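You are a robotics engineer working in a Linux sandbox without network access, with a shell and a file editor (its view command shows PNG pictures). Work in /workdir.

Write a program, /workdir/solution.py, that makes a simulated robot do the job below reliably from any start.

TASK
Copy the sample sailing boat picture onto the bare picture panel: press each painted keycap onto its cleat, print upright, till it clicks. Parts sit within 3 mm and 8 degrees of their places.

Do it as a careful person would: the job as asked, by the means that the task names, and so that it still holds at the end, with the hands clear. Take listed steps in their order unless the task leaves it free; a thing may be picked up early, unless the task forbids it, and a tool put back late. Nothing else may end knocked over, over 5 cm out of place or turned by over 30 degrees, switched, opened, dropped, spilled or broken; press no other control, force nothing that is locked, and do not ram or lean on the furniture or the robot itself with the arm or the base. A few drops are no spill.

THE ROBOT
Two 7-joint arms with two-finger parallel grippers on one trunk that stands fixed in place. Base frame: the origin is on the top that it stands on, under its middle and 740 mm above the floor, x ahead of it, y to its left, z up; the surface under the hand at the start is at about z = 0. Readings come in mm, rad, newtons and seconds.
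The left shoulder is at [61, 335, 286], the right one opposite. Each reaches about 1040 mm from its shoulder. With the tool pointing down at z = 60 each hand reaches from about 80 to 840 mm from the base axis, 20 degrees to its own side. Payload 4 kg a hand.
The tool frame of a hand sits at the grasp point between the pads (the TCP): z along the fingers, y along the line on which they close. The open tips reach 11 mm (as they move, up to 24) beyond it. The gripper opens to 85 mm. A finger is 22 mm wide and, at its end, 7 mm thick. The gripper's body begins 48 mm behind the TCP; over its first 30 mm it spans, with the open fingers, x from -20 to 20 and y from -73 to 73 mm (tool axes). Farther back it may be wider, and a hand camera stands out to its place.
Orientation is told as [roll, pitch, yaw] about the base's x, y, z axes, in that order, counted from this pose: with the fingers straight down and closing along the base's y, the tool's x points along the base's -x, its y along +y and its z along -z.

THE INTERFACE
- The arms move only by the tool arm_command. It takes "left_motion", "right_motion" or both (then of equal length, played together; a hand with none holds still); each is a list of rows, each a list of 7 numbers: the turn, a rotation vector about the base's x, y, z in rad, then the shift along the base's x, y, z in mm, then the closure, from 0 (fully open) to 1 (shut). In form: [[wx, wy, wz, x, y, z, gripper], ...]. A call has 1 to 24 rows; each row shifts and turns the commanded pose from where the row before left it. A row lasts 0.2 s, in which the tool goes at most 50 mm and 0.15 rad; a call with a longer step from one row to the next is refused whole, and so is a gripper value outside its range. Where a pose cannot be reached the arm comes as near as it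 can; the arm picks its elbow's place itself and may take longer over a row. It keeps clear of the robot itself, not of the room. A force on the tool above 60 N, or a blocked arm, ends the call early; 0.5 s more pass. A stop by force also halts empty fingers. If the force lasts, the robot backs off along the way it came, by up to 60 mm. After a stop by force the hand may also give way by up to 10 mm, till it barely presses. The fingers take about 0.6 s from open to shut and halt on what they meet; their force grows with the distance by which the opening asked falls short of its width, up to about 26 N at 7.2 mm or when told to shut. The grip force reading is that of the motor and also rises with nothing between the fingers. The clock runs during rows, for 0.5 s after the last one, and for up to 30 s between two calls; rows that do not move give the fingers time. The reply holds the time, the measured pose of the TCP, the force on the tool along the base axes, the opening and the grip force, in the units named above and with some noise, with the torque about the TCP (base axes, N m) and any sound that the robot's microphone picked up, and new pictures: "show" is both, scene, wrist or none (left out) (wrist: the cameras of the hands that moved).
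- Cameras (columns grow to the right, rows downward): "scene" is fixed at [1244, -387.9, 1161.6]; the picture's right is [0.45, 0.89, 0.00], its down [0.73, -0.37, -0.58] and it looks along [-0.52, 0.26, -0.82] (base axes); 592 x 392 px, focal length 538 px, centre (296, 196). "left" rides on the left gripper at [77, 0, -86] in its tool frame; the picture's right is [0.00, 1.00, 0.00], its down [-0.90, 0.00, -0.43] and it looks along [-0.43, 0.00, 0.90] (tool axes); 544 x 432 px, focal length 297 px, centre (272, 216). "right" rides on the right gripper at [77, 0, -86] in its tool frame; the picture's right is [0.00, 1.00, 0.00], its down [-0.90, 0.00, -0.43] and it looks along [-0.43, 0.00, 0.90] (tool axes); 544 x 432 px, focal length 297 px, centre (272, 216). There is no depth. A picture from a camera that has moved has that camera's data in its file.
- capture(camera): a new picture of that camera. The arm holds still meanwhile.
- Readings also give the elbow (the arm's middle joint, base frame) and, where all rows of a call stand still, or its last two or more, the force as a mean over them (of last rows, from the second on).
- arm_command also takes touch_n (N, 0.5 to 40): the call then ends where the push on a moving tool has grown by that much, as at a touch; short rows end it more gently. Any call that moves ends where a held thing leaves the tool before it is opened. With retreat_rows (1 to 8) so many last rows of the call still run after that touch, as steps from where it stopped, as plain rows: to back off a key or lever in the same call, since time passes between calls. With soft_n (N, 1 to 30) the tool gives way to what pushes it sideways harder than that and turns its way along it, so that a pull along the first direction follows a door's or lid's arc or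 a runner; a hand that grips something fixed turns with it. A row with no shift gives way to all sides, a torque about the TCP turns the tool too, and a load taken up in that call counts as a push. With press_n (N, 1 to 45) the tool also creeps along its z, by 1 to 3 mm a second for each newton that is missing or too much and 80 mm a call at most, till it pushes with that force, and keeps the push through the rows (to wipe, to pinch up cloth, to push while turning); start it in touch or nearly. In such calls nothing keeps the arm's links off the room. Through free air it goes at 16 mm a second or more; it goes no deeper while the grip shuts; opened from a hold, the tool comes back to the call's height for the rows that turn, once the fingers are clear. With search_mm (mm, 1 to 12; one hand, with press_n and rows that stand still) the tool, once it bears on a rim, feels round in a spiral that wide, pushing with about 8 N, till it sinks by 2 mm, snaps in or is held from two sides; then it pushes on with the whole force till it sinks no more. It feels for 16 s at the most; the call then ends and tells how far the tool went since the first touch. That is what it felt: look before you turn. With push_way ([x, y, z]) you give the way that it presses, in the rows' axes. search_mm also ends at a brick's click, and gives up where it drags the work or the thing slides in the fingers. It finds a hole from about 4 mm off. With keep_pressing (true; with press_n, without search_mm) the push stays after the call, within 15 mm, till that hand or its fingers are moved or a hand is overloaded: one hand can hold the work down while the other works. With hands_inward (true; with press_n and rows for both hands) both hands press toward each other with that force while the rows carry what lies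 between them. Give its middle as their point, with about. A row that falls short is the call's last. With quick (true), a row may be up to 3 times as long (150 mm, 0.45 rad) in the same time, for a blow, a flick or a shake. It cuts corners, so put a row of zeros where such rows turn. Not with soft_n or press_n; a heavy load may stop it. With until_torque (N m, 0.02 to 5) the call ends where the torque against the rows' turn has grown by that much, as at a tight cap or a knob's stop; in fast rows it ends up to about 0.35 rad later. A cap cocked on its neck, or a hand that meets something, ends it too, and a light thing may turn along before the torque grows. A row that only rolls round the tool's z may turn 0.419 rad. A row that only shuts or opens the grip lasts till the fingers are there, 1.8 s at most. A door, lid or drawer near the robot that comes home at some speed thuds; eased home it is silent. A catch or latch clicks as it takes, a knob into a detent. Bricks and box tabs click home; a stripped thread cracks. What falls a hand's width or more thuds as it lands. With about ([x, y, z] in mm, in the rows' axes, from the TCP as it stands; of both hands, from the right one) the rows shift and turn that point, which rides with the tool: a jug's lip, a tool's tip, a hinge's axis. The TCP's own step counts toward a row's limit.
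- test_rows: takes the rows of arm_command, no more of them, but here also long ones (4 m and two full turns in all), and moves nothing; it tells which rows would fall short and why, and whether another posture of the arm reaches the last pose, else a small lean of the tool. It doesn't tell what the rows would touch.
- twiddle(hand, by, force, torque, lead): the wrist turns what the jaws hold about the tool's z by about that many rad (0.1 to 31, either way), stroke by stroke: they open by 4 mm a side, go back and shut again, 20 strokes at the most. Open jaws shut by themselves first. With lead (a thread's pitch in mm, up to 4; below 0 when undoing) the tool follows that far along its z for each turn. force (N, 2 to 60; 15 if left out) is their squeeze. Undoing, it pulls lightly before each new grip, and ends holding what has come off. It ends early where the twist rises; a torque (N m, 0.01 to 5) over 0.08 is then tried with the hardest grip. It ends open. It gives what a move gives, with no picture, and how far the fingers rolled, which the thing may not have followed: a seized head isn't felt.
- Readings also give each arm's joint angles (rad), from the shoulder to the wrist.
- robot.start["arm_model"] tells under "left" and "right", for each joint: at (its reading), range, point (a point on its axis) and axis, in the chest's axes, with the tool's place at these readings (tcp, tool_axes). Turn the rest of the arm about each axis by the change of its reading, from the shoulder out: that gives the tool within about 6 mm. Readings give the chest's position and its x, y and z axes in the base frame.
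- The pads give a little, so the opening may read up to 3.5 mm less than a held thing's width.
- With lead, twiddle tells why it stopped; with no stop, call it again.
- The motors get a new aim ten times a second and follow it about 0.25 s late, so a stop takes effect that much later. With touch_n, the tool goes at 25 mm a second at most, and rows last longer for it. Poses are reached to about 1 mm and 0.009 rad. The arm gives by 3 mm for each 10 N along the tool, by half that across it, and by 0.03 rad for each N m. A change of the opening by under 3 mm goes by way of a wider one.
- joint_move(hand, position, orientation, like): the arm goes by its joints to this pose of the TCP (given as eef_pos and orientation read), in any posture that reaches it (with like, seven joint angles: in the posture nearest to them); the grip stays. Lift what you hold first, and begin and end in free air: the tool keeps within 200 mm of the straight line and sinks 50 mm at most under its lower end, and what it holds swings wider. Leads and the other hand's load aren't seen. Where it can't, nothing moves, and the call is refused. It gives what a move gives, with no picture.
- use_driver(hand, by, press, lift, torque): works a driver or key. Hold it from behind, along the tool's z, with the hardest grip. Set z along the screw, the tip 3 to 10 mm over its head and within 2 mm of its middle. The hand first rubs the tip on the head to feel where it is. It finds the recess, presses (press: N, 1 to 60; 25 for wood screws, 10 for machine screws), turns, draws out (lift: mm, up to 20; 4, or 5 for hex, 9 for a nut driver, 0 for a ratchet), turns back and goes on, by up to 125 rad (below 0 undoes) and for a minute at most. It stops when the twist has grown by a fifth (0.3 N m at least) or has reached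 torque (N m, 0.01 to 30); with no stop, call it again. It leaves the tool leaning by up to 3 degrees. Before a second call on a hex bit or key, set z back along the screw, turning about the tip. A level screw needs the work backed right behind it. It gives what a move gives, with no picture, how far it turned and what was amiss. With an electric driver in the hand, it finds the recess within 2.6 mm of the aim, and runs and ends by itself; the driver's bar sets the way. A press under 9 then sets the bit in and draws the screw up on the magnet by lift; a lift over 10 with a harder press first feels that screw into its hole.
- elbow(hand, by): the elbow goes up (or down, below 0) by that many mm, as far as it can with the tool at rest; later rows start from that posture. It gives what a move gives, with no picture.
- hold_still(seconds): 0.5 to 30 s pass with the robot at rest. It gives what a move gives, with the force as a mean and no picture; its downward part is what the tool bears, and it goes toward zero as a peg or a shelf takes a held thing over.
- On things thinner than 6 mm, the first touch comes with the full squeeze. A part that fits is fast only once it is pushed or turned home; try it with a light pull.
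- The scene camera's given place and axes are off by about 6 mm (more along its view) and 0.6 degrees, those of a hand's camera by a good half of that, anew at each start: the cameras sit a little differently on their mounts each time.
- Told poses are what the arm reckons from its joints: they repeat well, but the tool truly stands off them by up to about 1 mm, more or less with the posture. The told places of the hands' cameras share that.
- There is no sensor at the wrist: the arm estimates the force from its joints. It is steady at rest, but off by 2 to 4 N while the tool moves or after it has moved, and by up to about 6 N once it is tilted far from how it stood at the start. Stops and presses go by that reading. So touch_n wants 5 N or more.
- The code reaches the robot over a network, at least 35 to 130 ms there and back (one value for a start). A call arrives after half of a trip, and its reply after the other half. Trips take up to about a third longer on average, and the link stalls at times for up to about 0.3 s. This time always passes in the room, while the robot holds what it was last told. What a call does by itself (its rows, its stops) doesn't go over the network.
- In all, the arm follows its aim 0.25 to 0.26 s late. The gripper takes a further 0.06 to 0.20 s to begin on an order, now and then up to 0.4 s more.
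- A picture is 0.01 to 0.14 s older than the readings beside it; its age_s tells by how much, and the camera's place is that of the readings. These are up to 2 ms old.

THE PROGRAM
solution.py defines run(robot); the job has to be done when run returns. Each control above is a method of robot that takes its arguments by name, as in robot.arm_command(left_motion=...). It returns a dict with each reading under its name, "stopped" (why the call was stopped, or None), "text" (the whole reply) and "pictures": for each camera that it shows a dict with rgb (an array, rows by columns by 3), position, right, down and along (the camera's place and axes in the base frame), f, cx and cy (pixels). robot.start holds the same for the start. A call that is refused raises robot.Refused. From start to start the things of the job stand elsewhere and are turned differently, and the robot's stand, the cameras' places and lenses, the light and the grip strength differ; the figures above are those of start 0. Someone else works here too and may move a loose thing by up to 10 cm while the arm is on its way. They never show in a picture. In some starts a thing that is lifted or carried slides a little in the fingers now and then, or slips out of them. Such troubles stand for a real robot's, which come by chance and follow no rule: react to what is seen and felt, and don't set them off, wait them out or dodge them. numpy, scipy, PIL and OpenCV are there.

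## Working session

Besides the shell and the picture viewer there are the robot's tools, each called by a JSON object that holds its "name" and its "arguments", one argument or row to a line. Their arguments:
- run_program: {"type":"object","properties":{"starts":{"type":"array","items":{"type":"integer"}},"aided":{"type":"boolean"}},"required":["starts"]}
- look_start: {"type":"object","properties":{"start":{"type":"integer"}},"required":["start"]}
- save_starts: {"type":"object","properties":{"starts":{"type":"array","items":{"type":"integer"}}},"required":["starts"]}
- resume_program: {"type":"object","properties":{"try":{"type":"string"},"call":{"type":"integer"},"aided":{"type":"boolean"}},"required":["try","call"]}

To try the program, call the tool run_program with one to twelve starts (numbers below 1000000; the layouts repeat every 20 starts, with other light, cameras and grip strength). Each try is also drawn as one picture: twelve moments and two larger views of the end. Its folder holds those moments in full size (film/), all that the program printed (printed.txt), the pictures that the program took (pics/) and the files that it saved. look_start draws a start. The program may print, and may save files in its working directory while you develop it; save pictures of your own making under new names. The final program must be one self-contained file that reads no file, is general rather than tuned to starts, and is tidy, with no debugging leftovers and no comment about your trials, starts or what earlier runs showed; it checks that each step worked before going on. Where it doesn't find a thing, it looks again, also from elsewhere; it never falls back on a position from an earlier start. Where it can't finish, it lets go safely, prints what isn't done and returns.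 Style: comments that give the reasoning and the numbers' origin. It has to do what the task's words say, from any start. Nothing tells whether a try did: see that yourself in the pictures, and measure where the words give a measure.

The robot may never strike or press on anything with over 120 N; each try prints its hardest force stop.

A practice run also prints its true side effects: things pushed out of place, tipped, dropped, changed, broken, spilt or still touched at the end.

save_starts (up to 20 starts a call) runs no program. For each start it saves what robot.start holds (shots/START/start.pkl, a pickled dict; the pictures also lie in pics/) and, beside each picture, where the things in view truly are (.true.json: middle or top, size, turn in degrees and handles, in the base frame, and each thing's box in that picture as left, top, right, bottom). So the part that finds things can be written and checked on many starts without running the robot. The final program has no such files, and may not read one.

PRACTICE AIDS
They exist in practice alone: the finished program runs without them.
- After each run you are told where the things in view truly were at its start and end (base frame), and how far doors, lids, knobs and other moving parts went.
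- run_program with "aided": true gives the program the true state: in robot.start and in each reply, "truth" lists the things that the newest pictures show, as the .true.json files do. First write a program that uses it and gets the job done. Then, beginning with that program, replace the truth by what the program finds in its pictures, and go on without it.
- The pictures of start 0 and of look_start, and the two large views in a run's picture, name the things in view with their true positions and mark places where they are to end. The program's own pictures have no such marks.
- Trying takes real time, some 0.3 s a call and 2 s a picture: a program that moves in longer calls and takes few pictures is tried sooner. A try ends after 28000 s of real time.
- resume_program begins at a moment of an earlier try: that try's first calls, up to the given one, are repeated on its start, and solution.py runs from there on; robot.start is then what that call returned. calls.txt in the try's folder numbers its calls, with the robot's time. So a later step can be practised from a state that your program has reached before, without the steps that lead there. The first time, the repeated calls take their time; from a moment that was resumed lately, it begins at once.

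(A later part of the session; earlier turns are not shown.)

View /workdir/pics/scenes0.png

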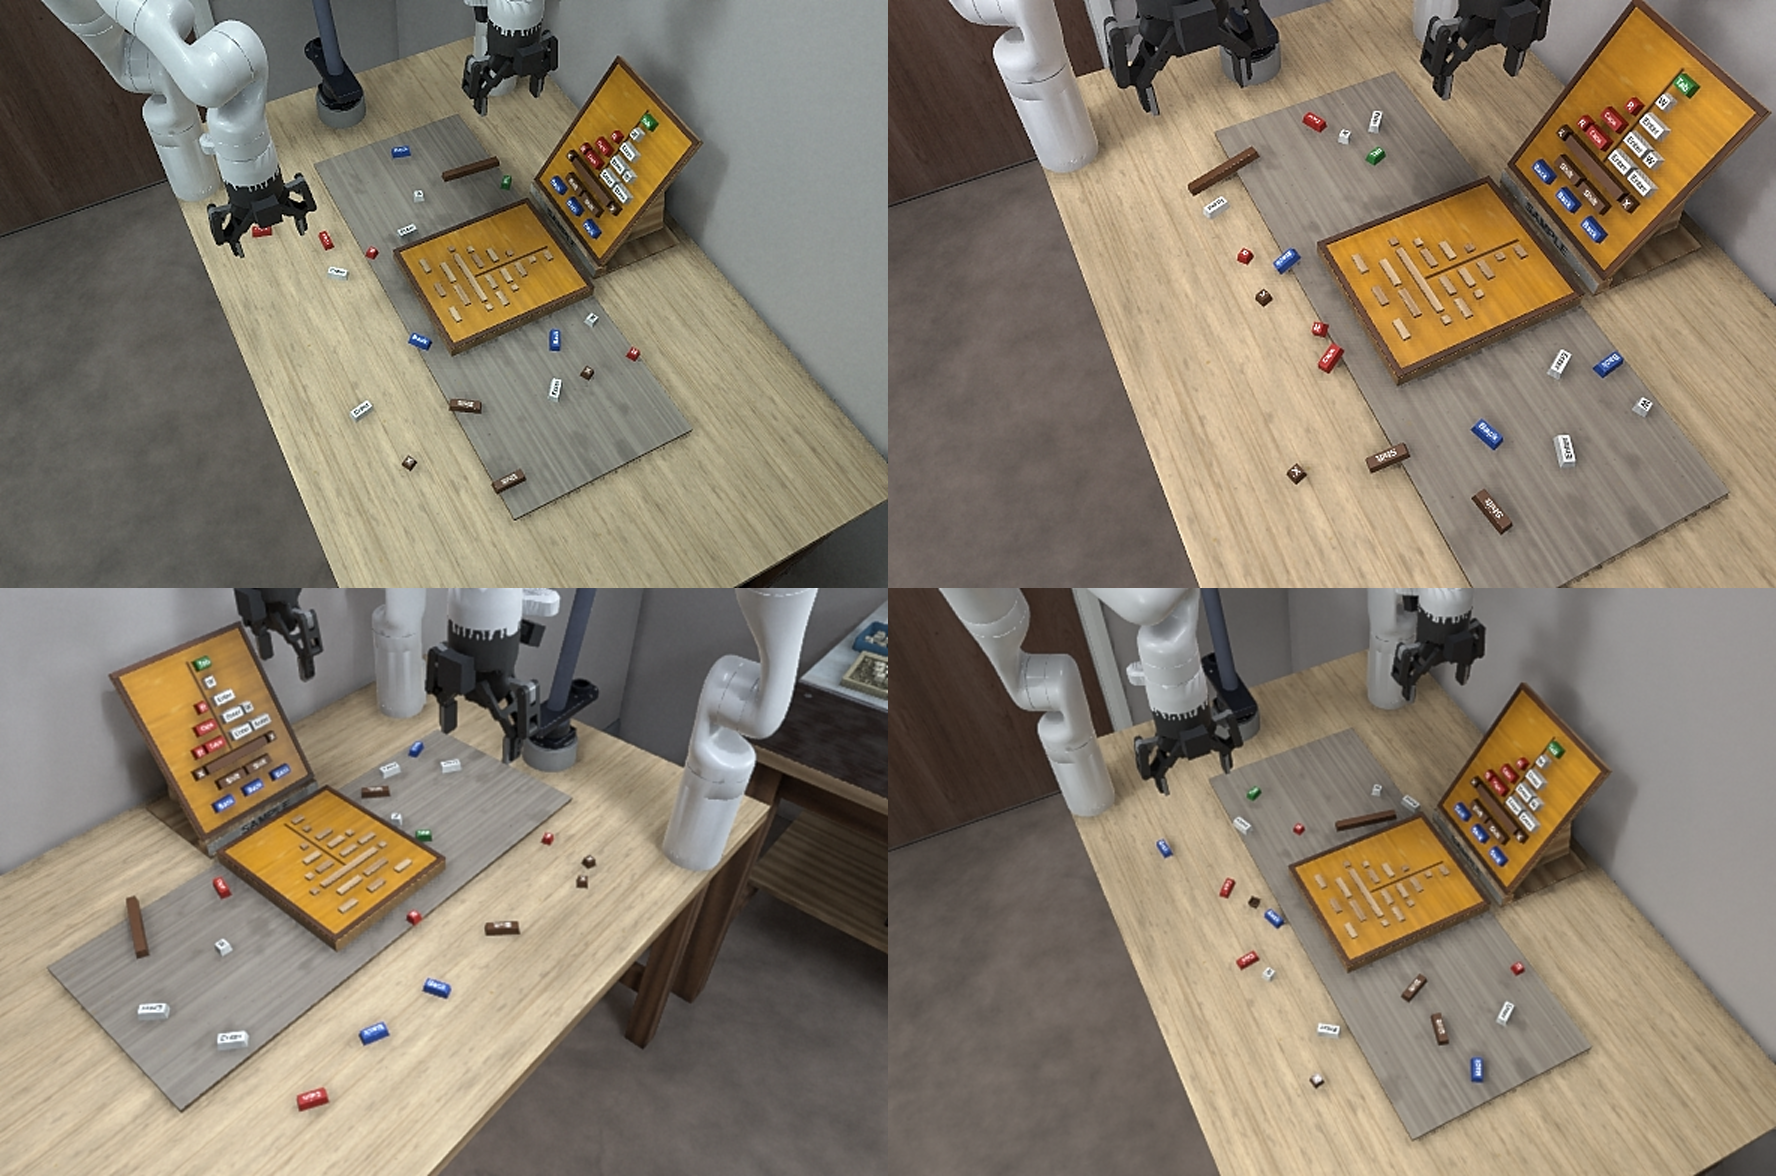

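View /workdir/pics/scenes1.png

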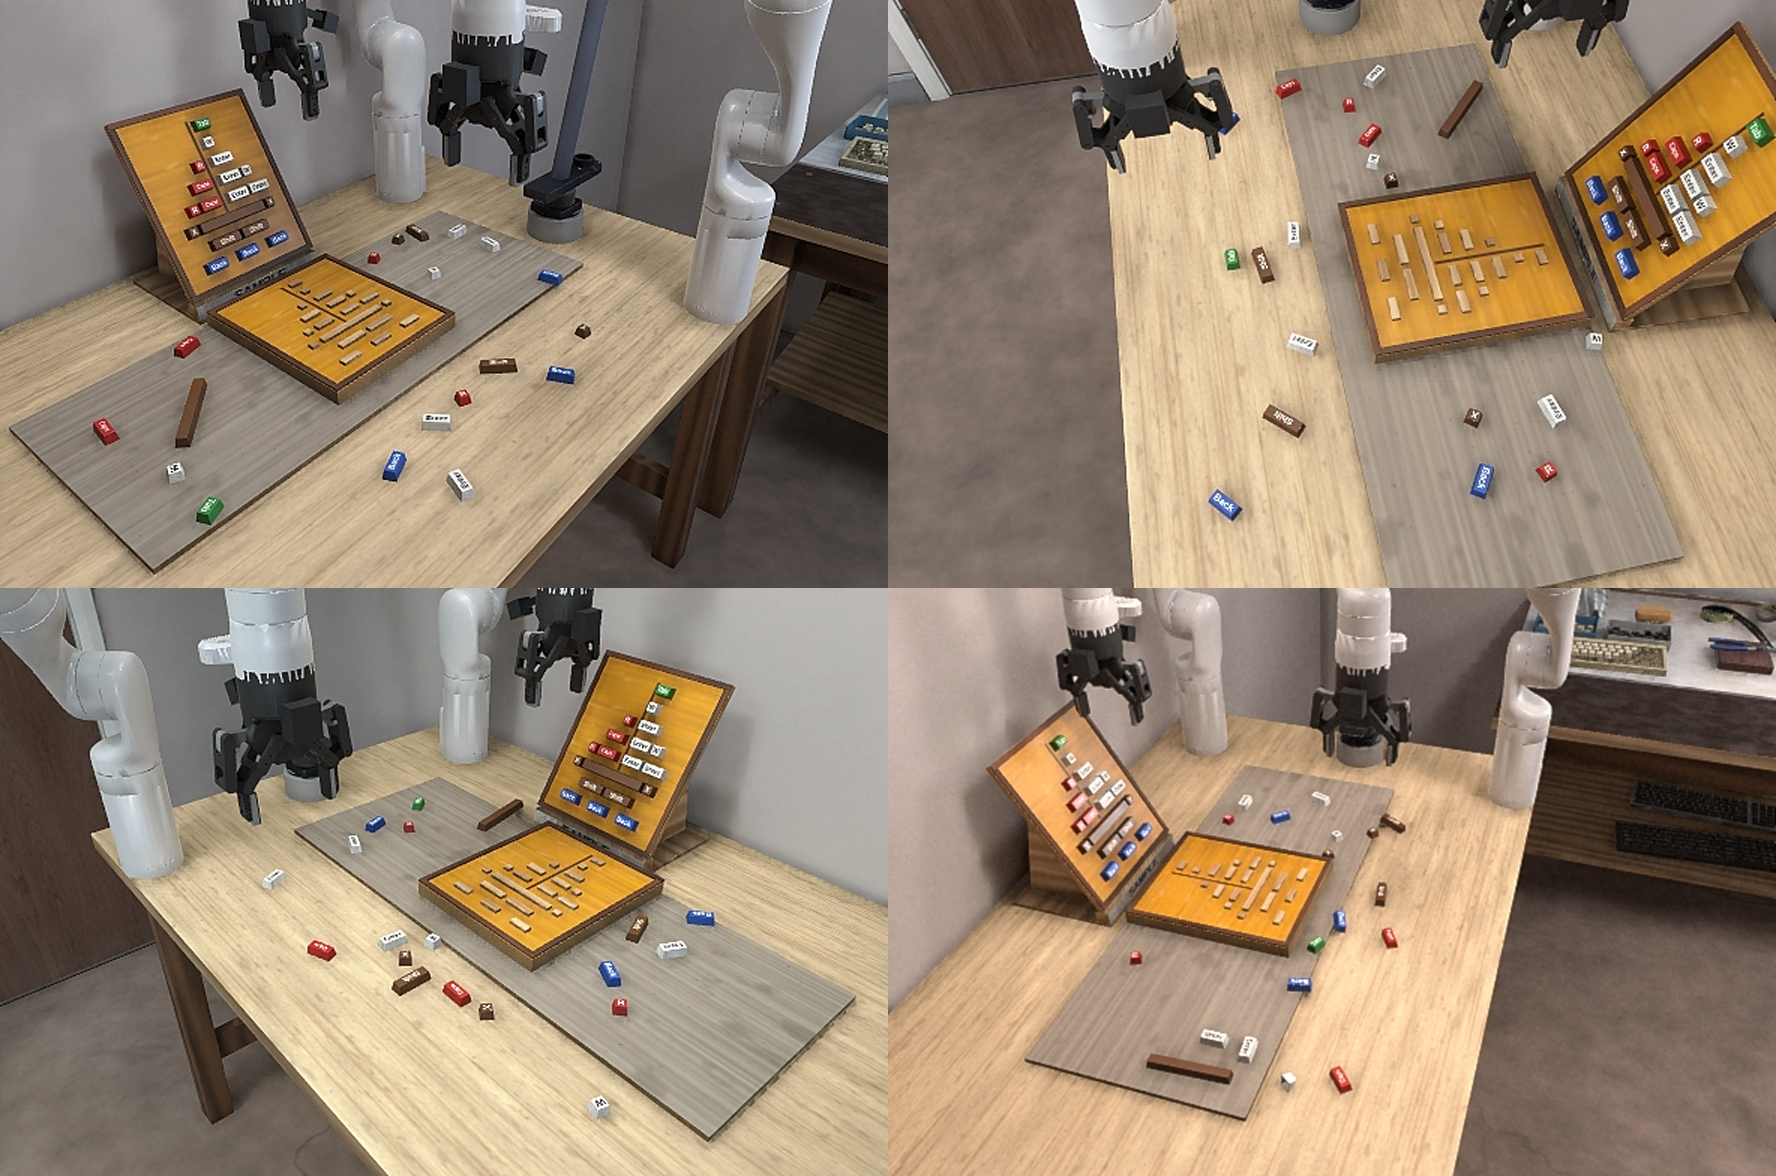

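View /workdir/pics/scenes2.png

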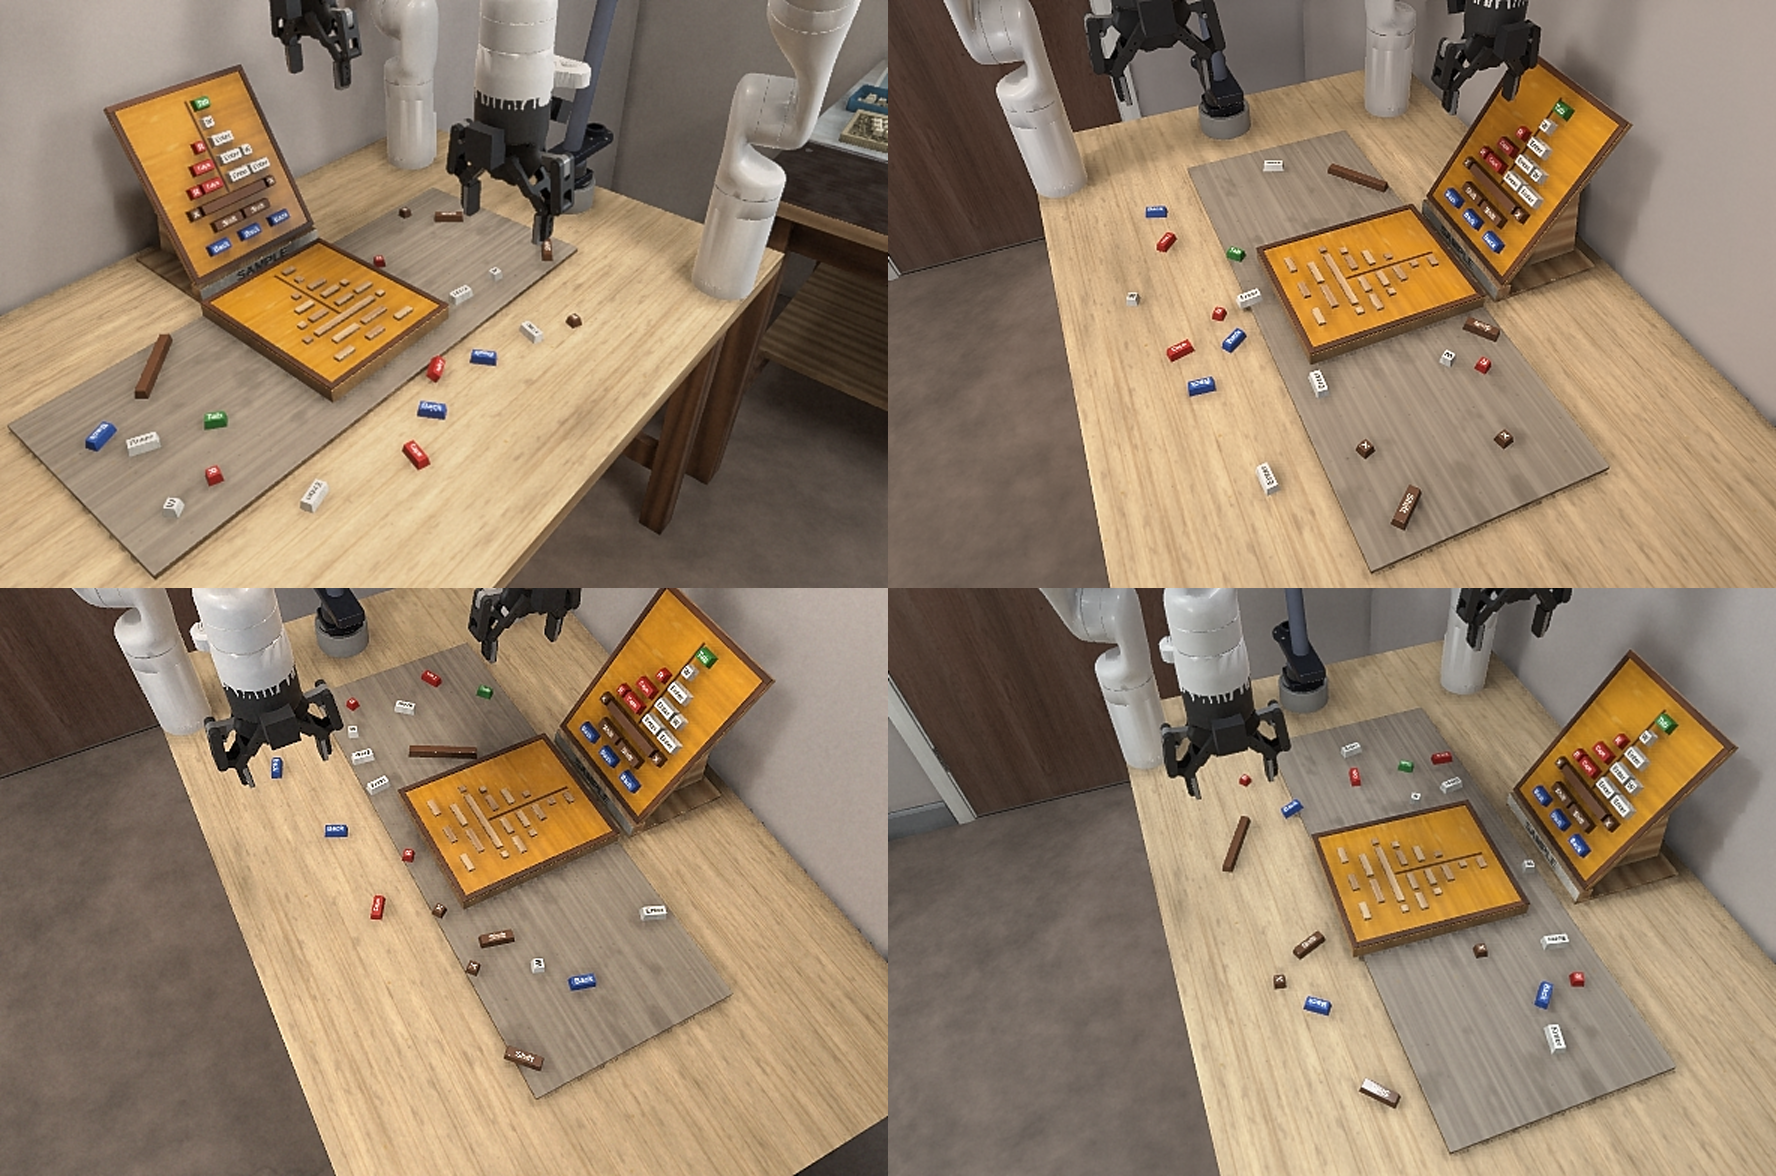

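View /workdir/pics/scenes3.png

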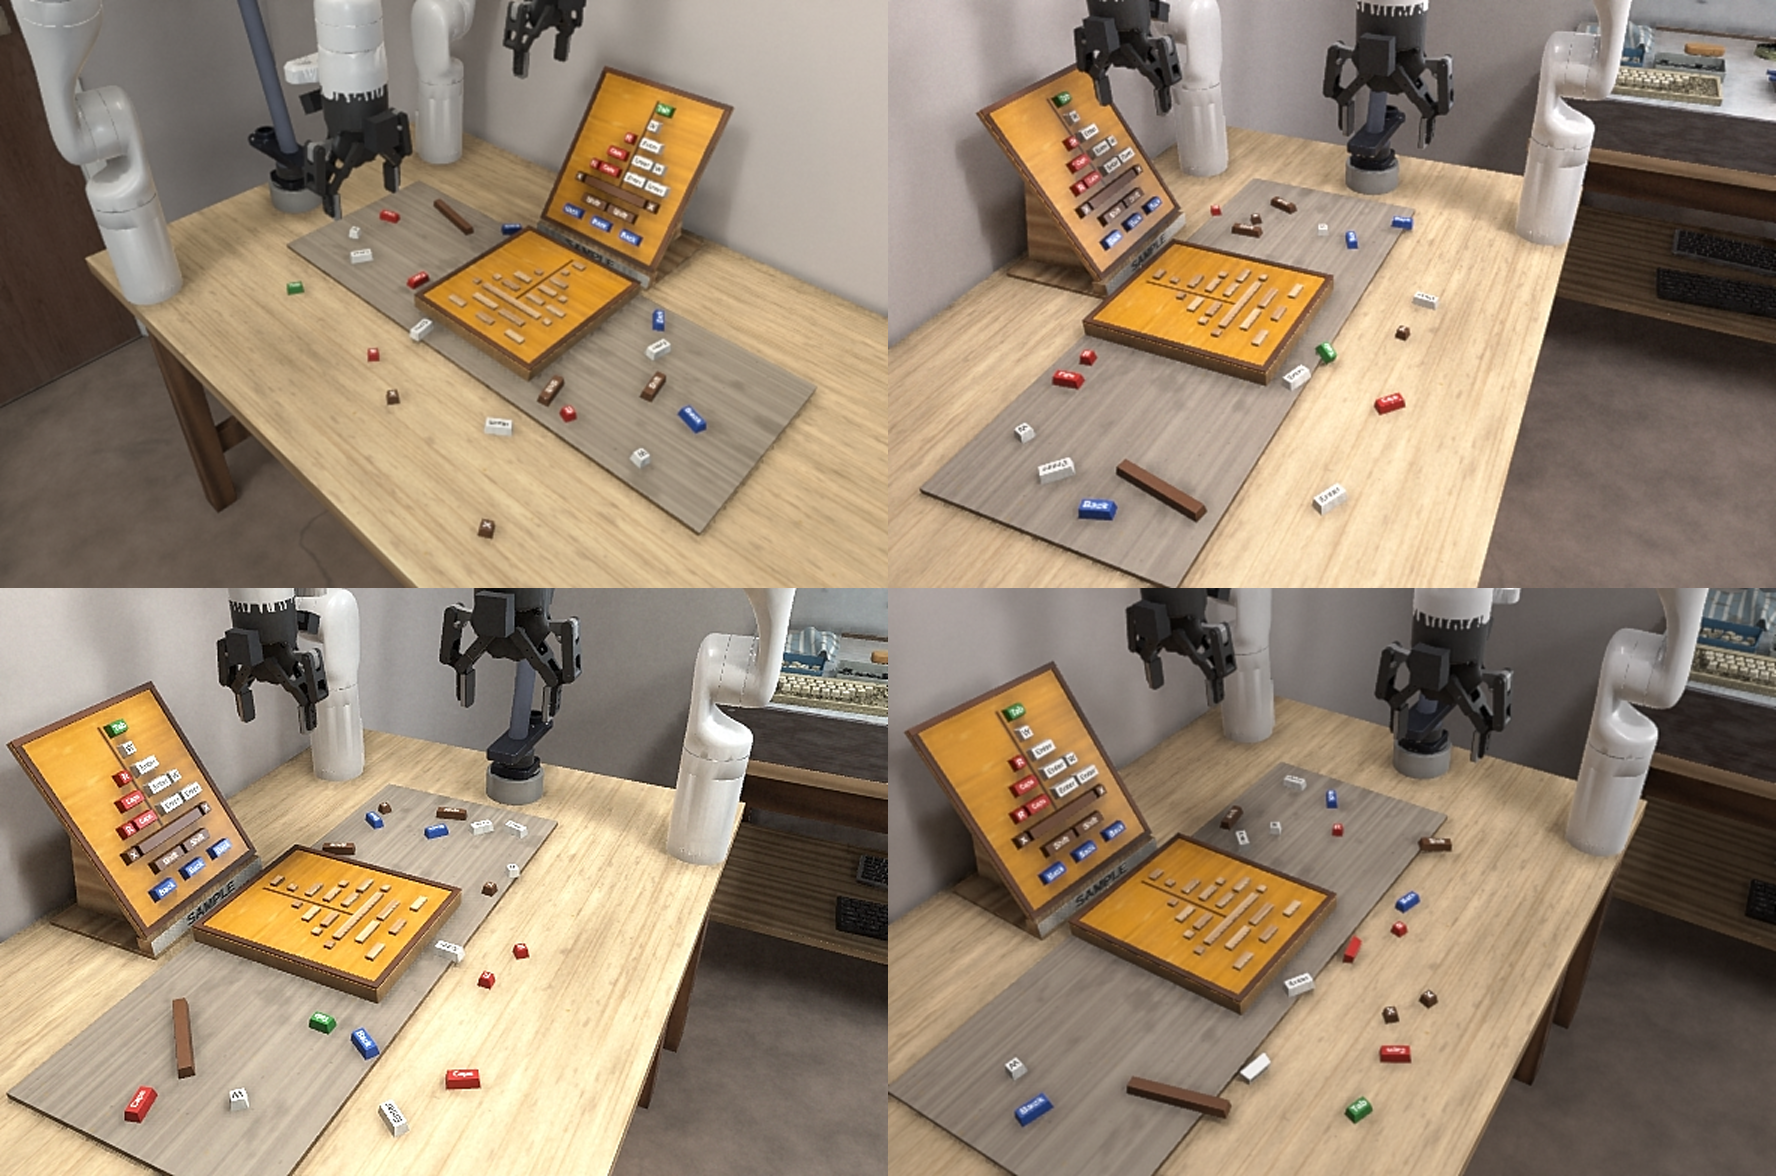

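View /workdir/pics/scenes4.png

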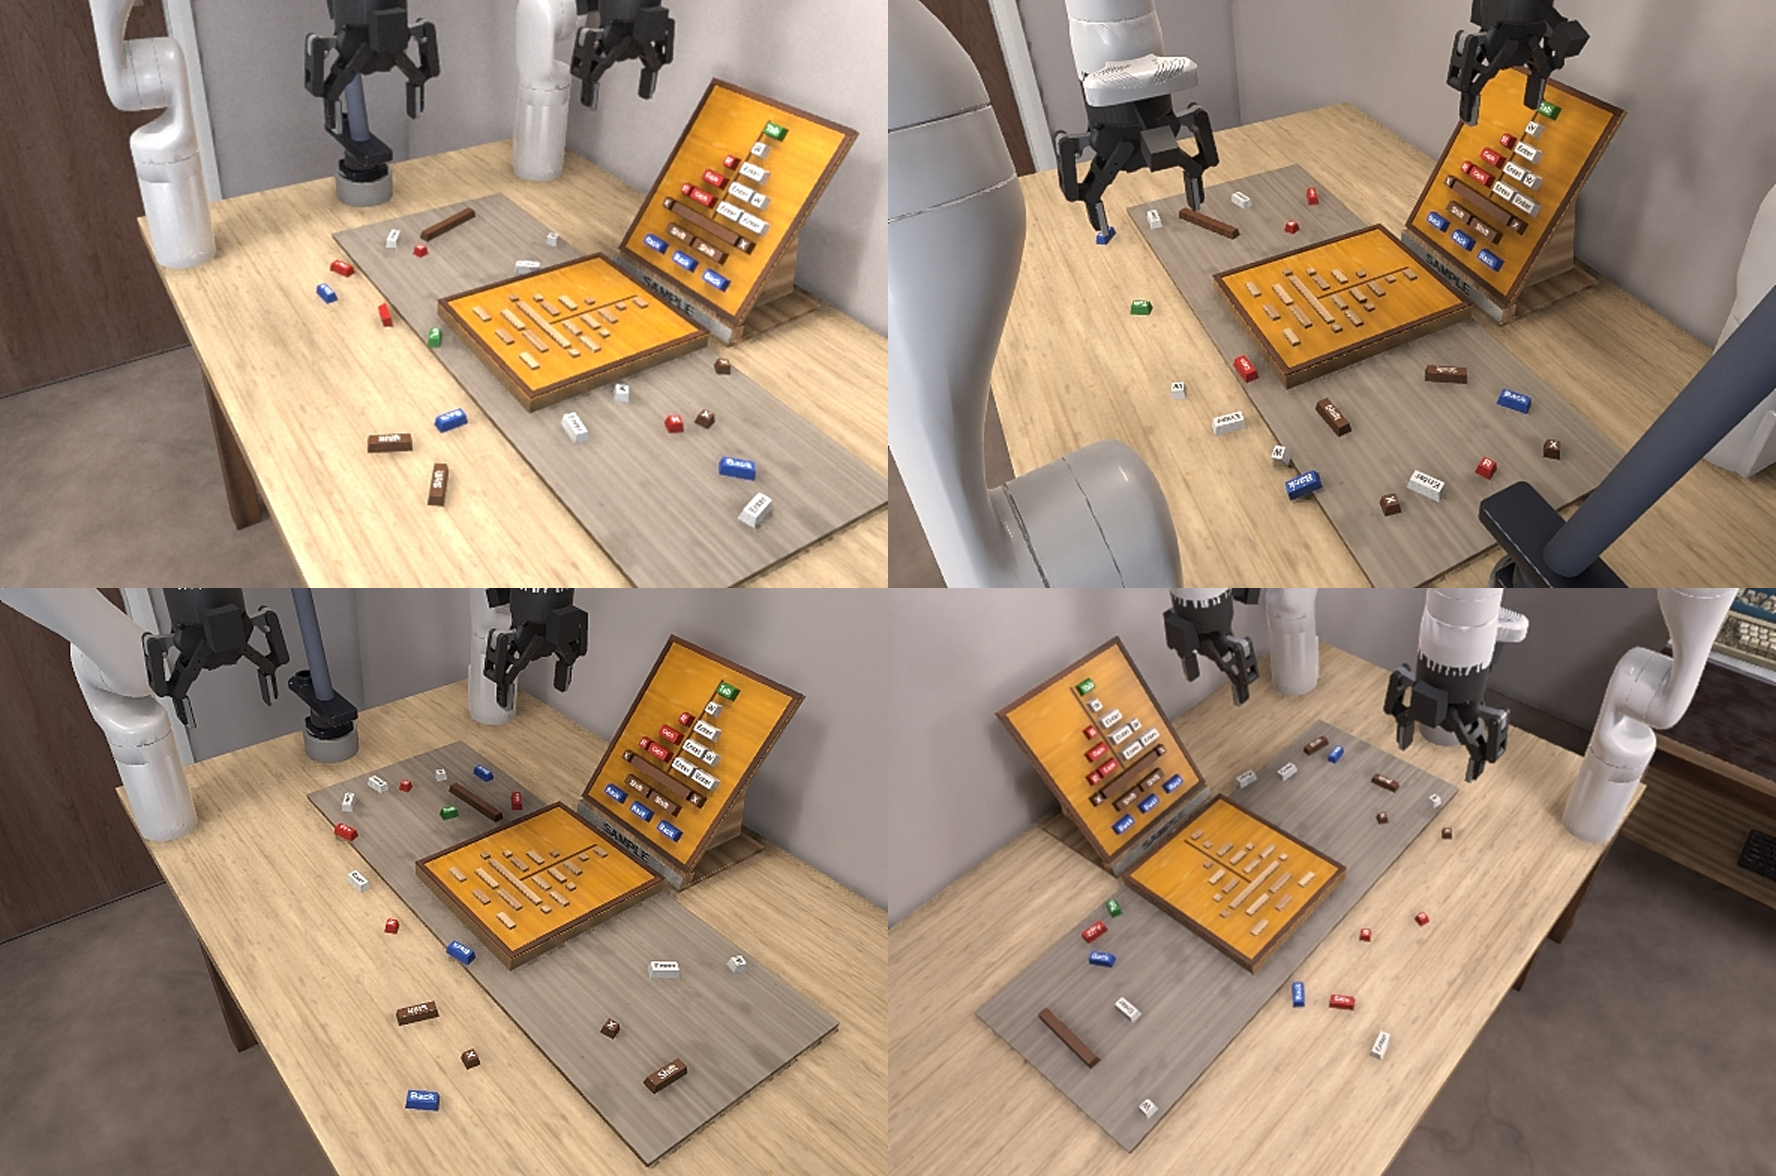

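```bash
cd /workdir
cat > lib0.py <<'E'
import numpy as np, pickle, time
from scipy.spatial.transform import Rotation as Rot
R0=np.diag([-1.,1,-1])
def Rz(a): return Rot.from_euler('z',a).as_matrix()
def Ry(a): return Rot.from_euler('y',a).as_matrix()
def Rx(a): return Rot.from_euler('x',a).as_matrix()
LOG=[]
class H:
    def __init__(s,robot,name):
        s.r=robot; s.n=name; s.g=1-robot.start[name+'_opening']/85.; s.g=min(1,max(0,s.g)); s.take(robot.start); s.p=s.mp.copy(); s.R=s.mR.copy()
    def take(s,rep,tag=''):
        s.rep=rep; s.mp=np.array(rep[s.n+'_eef_pos']); s.mR=Rot.from_euler('xyz',rep[s.n+'_orientation']).as_matrix()@R0
        LOG.append((tag,s.n,rep))
    def rows(s,p,R,g,step=45,ast=0.14):
        w=Rot.from_matrix(R@s.R.T).as_rotvec(); d=np.array(p)-s.p
        n=max(1,int(np.ceil(max(np.linalg.norm(d)/step,np.linalg.norm(w)/ast))))
        return [[*(w/n),*(d/n),g]]*n
    def go(s,p=None,R=None,g=None,show=None,hold=0,step=45,tag='',**kw):
        p=s.p if p is None else np.array(p,float); R=s.R if R is None else R; g=s.g if g is None else g
        rows=s.rows(p,R,g,step)+[[0,0,0,0,0,0,g]]*hold
        rows=[[float(x) for x in r] for r in rows]
        while rows:
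            a={s.n+'_motion':rows[:24]}; rows=rows[24:]
            if show and not rows: a['show']=show
            t=time.time()
            rep=s.r.arm_command(**a,**kw); s.take(rep,tag)
            if rep['stopped']: break
        s.p=p.copy(); s.R=R; s.g=g
        print(tag,'t=%.1f'%rep['clock'],'rt=%.1f'%(time.time()-t),'aim',np.round(p,1),'err',np.round(s.mp-p,1),np.round(Rot.from_matrix(s.mR@R.T).as_rotvec(),3),'F',rep[s.n+'_contact_force'],'open',rep[s.n+'_opening'],rep[s.n+'_grip_force'],'q',rep[s.n+'_joint angles'],'STOP' if rep['stopped'] else '',rep['stopped'] or '',{k:v for k,v in rep.items() if not k.startswith(('left_','right_','chest')) and k not in('text','pictures','truth','stopped','clock')})
        if rep['stopped']: s.p=s.mp.copy(); s.R=s.mR.copy()
        return rep
def dump(): pickle.dump(LOG,open('log.pkl','wb'))
E
cat lib0.py > solution.py; cat >> solution.py <<'E'
def run(robot):
    try:
        h=H(robot,'right'); l=H(robot,'left')
        l.go([250,330,330],tag='park')
        h.go([520,40,230],R0,show='wrist',hold=1,tag='panel')
        print(h.rep['text'])
        h.go([520,40,130],R0,show='both',hold=1,tag='panel')
        h.go([520,30,130],Rz(-np.pi/2)@R0,show='both',hold=1,tag='panel')
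        h.go([520,40,130],Rz(-3.14)@R0,show='both',hold=1,tag='panel')
        h.go([520,60,130],Rz(-1.5*np.pi)@R0,show='both',hold=1,tag='panel')
        h.go([520,180,230],Rz(-1.5*np.pi)@Ry(-0.5)@R0,show='both',hold=1,tag='sample')
        h.go([520,40,130],Rz(-3.14)@R0)
        h.go([763,114,130],Rz(-1.5)@R0)
        for (x,y,z,a) in [(763,114,22,27),(770,-209,13,28),(727,-90,22,-123),(686,100,22,149),(767,51,22,139),(767,201,22,-153),(295,36,22,165),(308,-159,13,179),(277,157,22,-95)]:
            a=np.radians(a%180-180)
            h.go([h.p[0],h.p[1],100])
            h.go([x,y,100],Rz(a)@R0,g=0.5)
            h.go([x,y,z+30],show='wrist',hold=1,tag='cap')
        h.go([h.p[0],h.p[1],100])
        for g in [0.6,0.7,0.75,0.8,0.9,1.0]:
            h.go(g=g,hold=2,tag='grip%.2f'%g,show='wrist' if g in(0.8,1.0) else None)
    finally: dump()
E
```

```text
(no output)
```

{"name": "run_program", "arguments": {
  "starts": [0],
  "aided": true
}}

```text
start 0: the program ran to its end; ended at 75 s after 43 calls; force stops 0; side effects: none; picture: runs/003_start0/film.png
truly, at the start (base frame, mm): bare picture panel middle [520.0, 70.0, 23.0], turned 0.0 degrees; wide painted keycap middle [587.0, -102.0, 16.0], turned 38.0 degrees; wide painted keycap middle [174.0, 55.0, 16.0], turned 75.0 degrees; wide painted keycap middle [686.0, 100.0, 16.0], turned 149.0 degrees; long painted keycap middle [867.0, -90.0, 16.0], turned -90.0 degrees; long painted keycap middle [727.0, -90.0, 16.0], turned -123.0 degrees; painted space bar middle [277.0, 157.0, 16.0], turned -95.0 degrees; square painted keycap middle [763.0, 114.0, 16.0], turned 27.0 degrees; square painted keycap middle [770.0, -209.0, 7.0], turned 28.0 degrees; wide painted keycap middle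 [389.0, -169.0, 7.0], turned 50.0 degrees; wide painted keycap middle [767.0, 51.0, 16.0], turned 139.0 degrees; wide painted keycap middle [308.0, -159.0, 7.0], turned 179.0 degrees; square painted keycap middle [767.0, 201.0, 16.0], turned -153.0 degrees; wide painted keycap middle [365.0, -21.0, 16.0], turned 93.0 degrees; square painted keycap middle [295.0, 36.0, 16.0], turned 165.0 degrees; wide painted keycap middle [234.0, -257.0, 7.0], turned 73.0 degrees
truly, at the end (base frame, mm): bare picture panel middle [520.0, 70.0, 23.0], turned 0.0 degrees; wide painted keycap middle [587.0, -102.0, 16.0], turned 38.0 degrees; wide painted keycap middle [174.0, 55.0, 16.0], turned 75.0 degrees; wide painted keycap middle [686.0, 100.0, 16.0], turned 149.0 degrees; long painted keycap middle [867.0, -90.0, 16.0], turned -90.0 degrees; long painted keycap middle [727.0, -90.0, 16.0], turned -123.0 degrees; painted space bar middle [277.0, 157.0, 16.0], turned -95.0 degrees; square painted keycap middle [763.0, 114.0, 16.0], turned 27.0 degrees; square painted keycap middle [770.0, -209.0, 7.0], turned 28.0 degrees; wide painted keycap middle [389.0, -169.0, 7.0], turned 50.0 degrees; wide painted keycap middle [767.0, 51.0, 16.0], turned 139.0 degrees; wide painted keycap middle [308.0, -159.0, 7.0], turned 179.0 degrees; square painted keycap middle [767.0, 201.0, 16.0], turned -153.0 degrees; wide painted keycap middle [365.0, -21.0, 16.0], turned 93.0 degrees; square painted keycap middle [295.0, 36.0, 16.0], turned 165.0 degrees; wide painted keycap middle [234.0, -257.0, 7.0], turned 73.0 degrees
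right joints allow a turn about the tool's z of": [4.887, -2.269]}
 t=61.6 rt=0.8 aim [ 308. -159.  100.] err [-117.1  -23.9   54. ] [-0.005  0.014  0.129] F [-1.4, -0.6, 0.0] open 42.6 0.0 q [-0.361, 0.702, -1.791, 2.426, 0.787, 1.065, 1.302]   {"right joints allow a turn about the tool's z of": [5.411, -2.618]}
 t=64.6 rt=1.8 aim [277. 157. 100.] err [-117.1  -23.9   53.9] [0.016 0.009 0.129] F [1.0, -1.7, 1.1] open 42.6 0.0 q [0.855, 0.684, -0.805, 1.641, 0.545, 1.04, -0.211]   {"right joints allow a turn about the tool's z of": [3.84, -3.84]}
cap t=65.8 rt=1.7 aim [277. 157.  52.] err [-117.1  -24.4   54. ] [0.016 0.007 0.129] F [-0.4, 0.1, 2.3] open 42.6 0.1 q [0.878, 0.754, -0.764, 1.7, 0.618, 0.93, -0.269]   {"right joints allow a turn about the tool's z of": [3.84, -3.84]}
 t=66.8 rt=1.1 aim [277. 157. 100.] err [-116.8  -24.6   53.9] [0.019 0.007 0.131] F [1.4, 2.2, -0.4] open 42.6 0.1 q [0.85, 0.684, -0.812, 1.646, 0.552, 1.037, -0.215]   {"right joints allow a turn about the tool's z of": [3.84, -3.84]}
grip0.60 t=68.4 rt=1.2 aim [277. 157. 100.] err [-116.8  -24.5   53.8] [0.017 0.007 0.131] F [0.0, 0.9, 0.2] open 34.6 0.0 q [0.85, 0.684, -0.812, 1.644, 0.55, 1.038, -0.213]   {"right joints allow a turn about the tool's z of": [3.84, -3.84]}
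grip0.70 t=69.8 rt=0.8 aim [277. 157. 100.] err [-116.8  -24.5   53.8] [0.017 0.007 0.131] F [-0.5, 0.8, 0.4] open 25.5 0.1 q [0.85, 0.684, -0.812, 1.644, 0.55, 1.038, -0.213]   {"right joints allow a turn about the tool's z of": [3.84, -3.84]}
grip0.75 t=71.2 rt=0.8 aim [277. 157. 100.] err [-116.8  -24.5   53.8] [0.017 0.007 0.131] F [-0.3, 0.8, 0.8] open 21.3 0.1 q [0.85, 0.684, -0.812, 1.644, 0.55, 1.038, -0.213]   {"right joints allow a turn about the tool's z of": [3.84, -3.84]}
grip0.80 t=72.6 rt=1.9 aim [277. 157. 100.] err [-116.8  -24.5   53.8] [0.017 0.007 0.131] F [-0.2, -0.1, 0.3] open 17.1 0.0 q [0.85, 0.684, -0.812, 1.644, 0.55, 1.038, -0.213]   {"right joints allow a turn about the tool's z of": [3.84, -3.84]}
grip0.90 t=74.0 rt=0.9 aim [277. 157. 100.] err [-116.8  -24.5   53.8] [0.017 0.007 0.131] F [0.0, -0.1, 0.6] open 8.7 0.1 q [0.85, 0.684, -0.812, 1.644, 0.55, 1.038, -0.213]   {"right joints allow a turn about the tool's z of": [3.84, -3.84]}
grip1.00 t=75.4 rt=2.0 aim [277. 157. 100.] err [-116.8  -24.5   53.7] [0.017 0.007 0.131] F [-0.5, -0.2, 0.4] open 0.0 20.6 q [0.85, 0.684, -0.812, 1.644, 0.55, 1.038, -0.213]   {"right joints allow a turn about the tool's z of": [3.84, -3.84]}
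```

```bash
cd /workdir; ls runs/003_start0 runs/003_start0/pics | head -100 | tr '\n' ' '; head -c 7000 runs/003_start0/printed.txt | cut -c1-330; head -5 runs/003_start0/calls.txt | cut -c1-200
```

```text
runs/003_start0: calls.txt film film.png log.pkl pics printed.txt solution.py  runs/003_start0/pics: 000_left.json 000_left.png 000_right.json 000_right.png 000_scene.json 000_scene.png 002_right.json 002_right.png 003_right.json 003_right.png 003_scene.json 003_scene.png 004_right.json 004_right.png 004_scene.json 004_scene.png 005_right.json 005_right.png 005_scene.json 005_scene.png 006_right.json 006_right.png 006_scene.json 006_scene.png 007_right.json 007_right.png 007_scene.json 007_scene.png 013_right.json 013_right.png 017_right.json 017_right.png 021_right.json 021_right.png 025_right.json 025_right.png 028_right.json 028_right.png 032_right.json 032_right.png 036_right.json 036_right.png 039_right.json 039_right.png 043_right.json 043_right.png 050_right.json 050_right.png 052_right.json 052_right.png park t=2.2 rt=1.7 aim [250. 330. 330.] err [-0.7  0.1 -0.3] [-0.006 -0.002 -0.   ] F [1.3, 0.4, 0.2] open 85.1 0.0 q [0.216, -0.304, 0.15, 2.026, 0.042, 1.412, 3.063]   {"left joints allow a turn about the tool's z of": [0.0, -6.283]}
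panel t=4.7 rt=2.7 aim [520.  40. 230.] err [-0.5  0.1  0. ] [ 0.     0.002 -0.001] F [0.2, 0.1, 1.6] open 85.1 0.0 q [0.36, 0.848, -0.778, 1.007, 0.557, 1.473, 2.14]   {"right joints allow a turn about the tool's z of": [5.76, -1.047]}
clock: 4.7
left_eef_pos: [250.4, 330.3, 330.1]
left_orientation: [0.0, 0.0, 0.0]
left_contact_force: [0.1, 0.5, -0.5]
left_moment: [-0.05, 0.08, -0.08]
left_opening: 85.1
left_grip_force: 0.1
left_joint angles: [0.215, -0.298, 0.147, 2.023, 0.044, 1.414, 3.061]
left_elbow: [-59.1, 361.0, 688.0]
right_eef_pos: [519.5, 40.1, 230.0]
right_orientation: [0.0, 0.002, -0.001]
right_contact_force: [0.2, 0.1, 1.6]
right_moment: [-0.03, -0.07, 0.01]
right_opening: 85.1
right_grip_force: 0.0
right_joint angles: [0.36, 0.848, -0.778, 1.007, 0.557, 1.473, 2.14]
right_elbow: [355.0, -226.2, 567.1]
right joints allow a turn about the tool's z of: [5.76, -1.047]
chest position: [0.0, -0.1, 285.8]
chest axes: [[1.0, 0.0, 0.0], [0.0, 1.0, 0.0], [0.0, 0.0, 1.0]]
panel t=6.1 rt=2.1 aim [520.  40. 130.] err [-0.9 -0.4  0.1] [ 0.     0.    -0.001] F [0.3, 1.4, 1.1] open 85.1 0.0 q [0.344, 0.935, -0.735, 1.182, 0.607, 1.237, 2.079]   {"right joints allow a turn about the tool's z of": [5.934, -1.222]}
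panel t=9.4 rt=3.0 aim [520.  30. 130.] err [-0.5  0.9  0.4] [ 0.     0.004 -0.001] F [-0.1, -1.1, 2.5] open 85.1 0.2 q [0.48, 0.84, -0.374, 1.211, 0.3, 1.147, 0.707]   {"right joints allow a turn about the tool's z of": [4.538, -2.793]}
panel t=12.6 rt=3.2 aim [520.  40. 130.] err [-0.4  0.4  0.4] [ 0.002  0.002 -0.   ] F [0.0, 0.0, 0.5] open 85.1 0.2 q [0.681, 0.815, 0.012, 1.199, -0.012, 1.127, -0.665]   {"right joints allow a turn about the tool's z of": [2.793, -4.363]}
panel t=15.8 rt=3.6 aim [520.  60. 130.] err [0.2 0.5 0. ] [ 0.002  0.001 -0.002] F [-0.1, -0.4, -0.1] open 85.1 0.0 q [0.883, 0.862, 0.391, 1.147, -0.319, 1.19, -2.072]   {"right joints allow a turn about the tool's z of": [1.222, -5.934]}
sample t=17.4 rt=2.1 aim [520. 180. 230.] err [-0.6  0.7  0.7] [ 0.001 -0.    -0.002] F [1.6, 0.3, -1.8] open 85.1 0.0 q [0.759, 0.744, 0.192, 1.134, -0.621, 1.04, -1.95]   {"right joints allow a turn about the tool's z of": [1.222, -5.76]}
 t=20.5 rt=2.1 aim [520.  40. 130.] err [-0.2  0.7  1.2] [ 0.    -0.004  0.004] F [0.4, 0.8, 0.1] open 85.1 0.1 q [0.7, 0.812, 0.047, 1.201, -0.037, 1.127, -0.648]   {"right joints allow a turn about the tool's z of": [2.793, -4.363]}
 t=23.0 rt=1.7 aim [763. 114. 130.] err [-111.3  -33.8    0.2] [ 0.005  0.001 -0.744] F [0.3, -0.5, -0.5] open 85.1 0.1 q [0.602, 1.347, -0.096, 0.035, 0.093, 1.756, 0.291]   {'right hand out of reach, approached as far as the arm can': 'row 7 (row 7: joint 4 at its end (1 is at the shoulder); short by 10.0 mm and 0.052 rad)', "
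 t=24.2 rt=1.6 aim [763. 114. 100.] err [-111.7  -34.6    1. ] [ 0.006  0.    -0.744] F [0.1, -0.5, 1.0] open 85.1 0.1 q [0.592, 1.29, -0.094, 0.26, 0.089, 1.59, 0.279]   {"right joints allow a turn about the tool's z of": [3.316, -2.793]}
 t=26.6 rt=1.9 aim [763. 114. 100.] err [-111.9  -33.4   -0.3] [ 0.001 -0.002 -0.742] F [0.3, 0.8, 0.9] open 42.6 0.1 q [0.606, 1.295, -0.003, 0.246, 0.003, 1.597, -0.876]   {"right joints allow a turn about the tool's z of": [2.094, -4.014]}
cap t=27.8 rt=2.0 aim [763. 114.  52.] err [-111.5  -33.8    5.2] [ 0.    -0.004 -0.74 ] F [-0.7, -1.4, 8.4] open 42.9 1.1 q [0.606, 1.307, -0.003, 0.356, 0.005, 1.477, -0.876]   {"right joints allow a turn about the tool's z of": [2.269, -4.014]}
 t=28.8 rt=1.5 aim [763. 114. 100.] err [-111.7  -33.7    0.6] [ 0.001 -0.004 -0.74 ] F [-1.0, 0.5, -1.3] open 42.6 0.2 q [0.606, 1.292, -0.002, 0.253, 0.002, 1.593, -0.874]   {"right joints allow a turn about the tool's z of": [2.094, -4.014]}
 t=31.2 rt=2.0 aim [ 770. -209.  100.] err [-111.   -34.1    0.6] [ 0.008 -0.003 -0.747] F [0.3, 0.5, 0.3] open 42.6 0.0 q [0.124, 0.88, -0.031, 1.168, 0.021, 1.089, -0.414]   {"right joints allow a turn about the tool's z of": [3.142, -4.014]}
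cap t=32.4 rt=1.5 aim [ 770. -209.   43.] err [-111.5  -34.4    0.8] [ 0.005 -0.004 -0.748] F [-0.2, -0.6, 1.0] open 42.6 0.2 q [0.119, 0.956, -0.047, 1.21, 0.045, 0.972, -0.429]   {"right joints allow a turn about the tool's z of": [3.142, -4.014]}
 t=33.4 rt=0.7 aim [ 770. -209.  100.] err [-111.4  -34.3    0.5] [ 0.005 -0.004 -0.748] F [0.7, 0.0, -0.2] open 42.6 0.0 q [0.117, 0.88, -0.047, 1.168, 0.04, 1.089, -0.426]   {"right joints allow a turn about the tool's z of": [3.142, -4.014]}
 t=34.8 rt=0.9 aim [727. -90. 100.] err [-111.2  -33.3    1. ] [-0.002 -0.006 -0.738] F [1.0, 0.4, 0.3] open 42.6 0.1 q [0.278, 0.862, -0.159, 1.218, 0.143, 1.07, -0.194]   {"right joints allow a turn about the tool's z of": [3.491, -3.665]}
cap t=36.0 rt=2.1 aim [727. -90.  52.] err [-1.118e+02 -3.350e+01 -1.000e-01] [-0.001 -0.003 -0.742] F [-1.5, -0.6, 2.1] open 42.6 0.1 q [0.281, 0.927, -0.15, 1.258, 0.148, 0.965, -0.202]   {"right joints allow a turn about the tool's z of": [3.491, -3.84]}
 t=37.0 rt=0.7 aim [727. -90. 100.] err [-111.7  -34.4    0.3] [ 0.001 -0.005 -0.742] F [-0.1, 1.9, 1.3] open 42.6 0.1 q [0.276, 0.86, -0.155, 1.223, 0.138, 1.065, -0.192]   {"right joints allow a turn about the tool's z of": [3.491, -3.665]}
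 t=40.0 rt=1.7 aim [686. 100. 100.] err [-1.114e+02 -3.470e+01 -1.000e-01] [ 0.005  0.002 -0.741] F [0.2, -0.8, -0.5] open 42.6 0.0 q [0.471, 1.044, -0.49, 0.913, 0.438, 1.265, 0.986]   {"right joints allow a turn about the tool's z of": [4.538, -2.269]}
cap t=41.2 rt=2.9 aim [686. 100.  52.] err [-111.1  -34.3    7.1] [ 0.     0.003 -0.746] F [-0.6, -1.8, 10.8] open 43.3 1.9 q [0.468, 1.1, -0.499, 0.937, 0.471, 1.201, 0.963]   {"right joints allow a turn about the tool's z of": [4.538, -2.269]}
 t=42.2 rt=1.8 aim [686. 100. 100.] err [-111.8  -33.8    0.5] [ 0.004  0.    -0.743] F [0.0, -0.5, 0.8] open 42.6 0.1 q [0.469, 1.049, -0.508, 0.906, 0.454, 1.276, 0.977]   {"right joints allow a turn about the tool's z of": [4.538, -2.269]}
 t=43.6 rt=0.9 aim [767.  51. 100.] err [-111.5  -34.7   -0.2] [ 0.004  0.002 -0.746] F [-1.1, 1.0, 1.6] open 42.6 0.1 q [0.407, 1.164, -0.463, 0.62, 0.424, 1.414, 1.009]   {"right joints allow a turn about the tool's z of": [4.363, -2.094]}
cap t=44.8 rt=2.2 aim [767.  51.  52.] err [-110.9  -34.3    4.9] [ 0.004  0.002 -0.746] F [-1.1, -0.8, 8.2] open 43.3 1.1 q [0.401, 1.204, -0.452, 0.667, 0.429, 1.328, 0.997]   {"right joints allow a turn about the tool's z of": [4.363, -2.094]}
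 t=45.8 rt=1.1 aim [767.  51. 100.] err [-111.8  -33.6    0.3] [ 0.005  0.    -0.745] F [1.4, -0.1, -0.8] open 42.6 0.0 q [0.41, 1.161, -0.454, 0.621, 0.417, 1.412, 1.011]   {"right joints allow a turn about the tool's z of": [4.363, -2.094]}
 t=48
1 2.2 s arm_command
2 4.7 s arm_command
3 6.1 s arm_command
4 9.4 s arm_command
5 12.6 s arm_command
```

```bash
cd /workdir; cat > mont.py <<'E'
import sys,cv2,numpy as np
def mont(ims,out,cols=3,sc=1.0):
    ims=[cv2.imread(i) if isinstance(i,str) else i for i in ims]
    h=max(i.shape[0] for i in ims); w=max(i.shape[1] for i in ims)
    ims=[cv2.copyMakeBorder(i,0,h-i.shape[0],0,w-i.shape[1],cv2.BORDER_CONSTANT) for i in ims]
    while len(ims)%cols: ims.append(ims[0]*0)
    m=np.vstack([np.hstack(ims[i:i+cols]) for i in range(0,len(ims),cols)])
    if sc!=1: m=cv2.resize(m,None,fx=sc,fy=sc,interpolation=cv2.INTER_CUBIC if sc>1 else cv2.INTER_AREA)
    cv2.imwrite(out,m)
if __name__=='__main__': mont(sys.argv[4:],sys.argv[1],int(sys.argv[2]),float(sys.argv[3]))
E
cd runs/003_start0/pics; python3 ../../../mont.py /workdir/pics/a.png 3 1 002_right.png 003_right.png 006_right.png 007_right.png 021_right.png 025_right.png 036_right.png 050_right.png 052_right.png
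```

```text
(no output)
```

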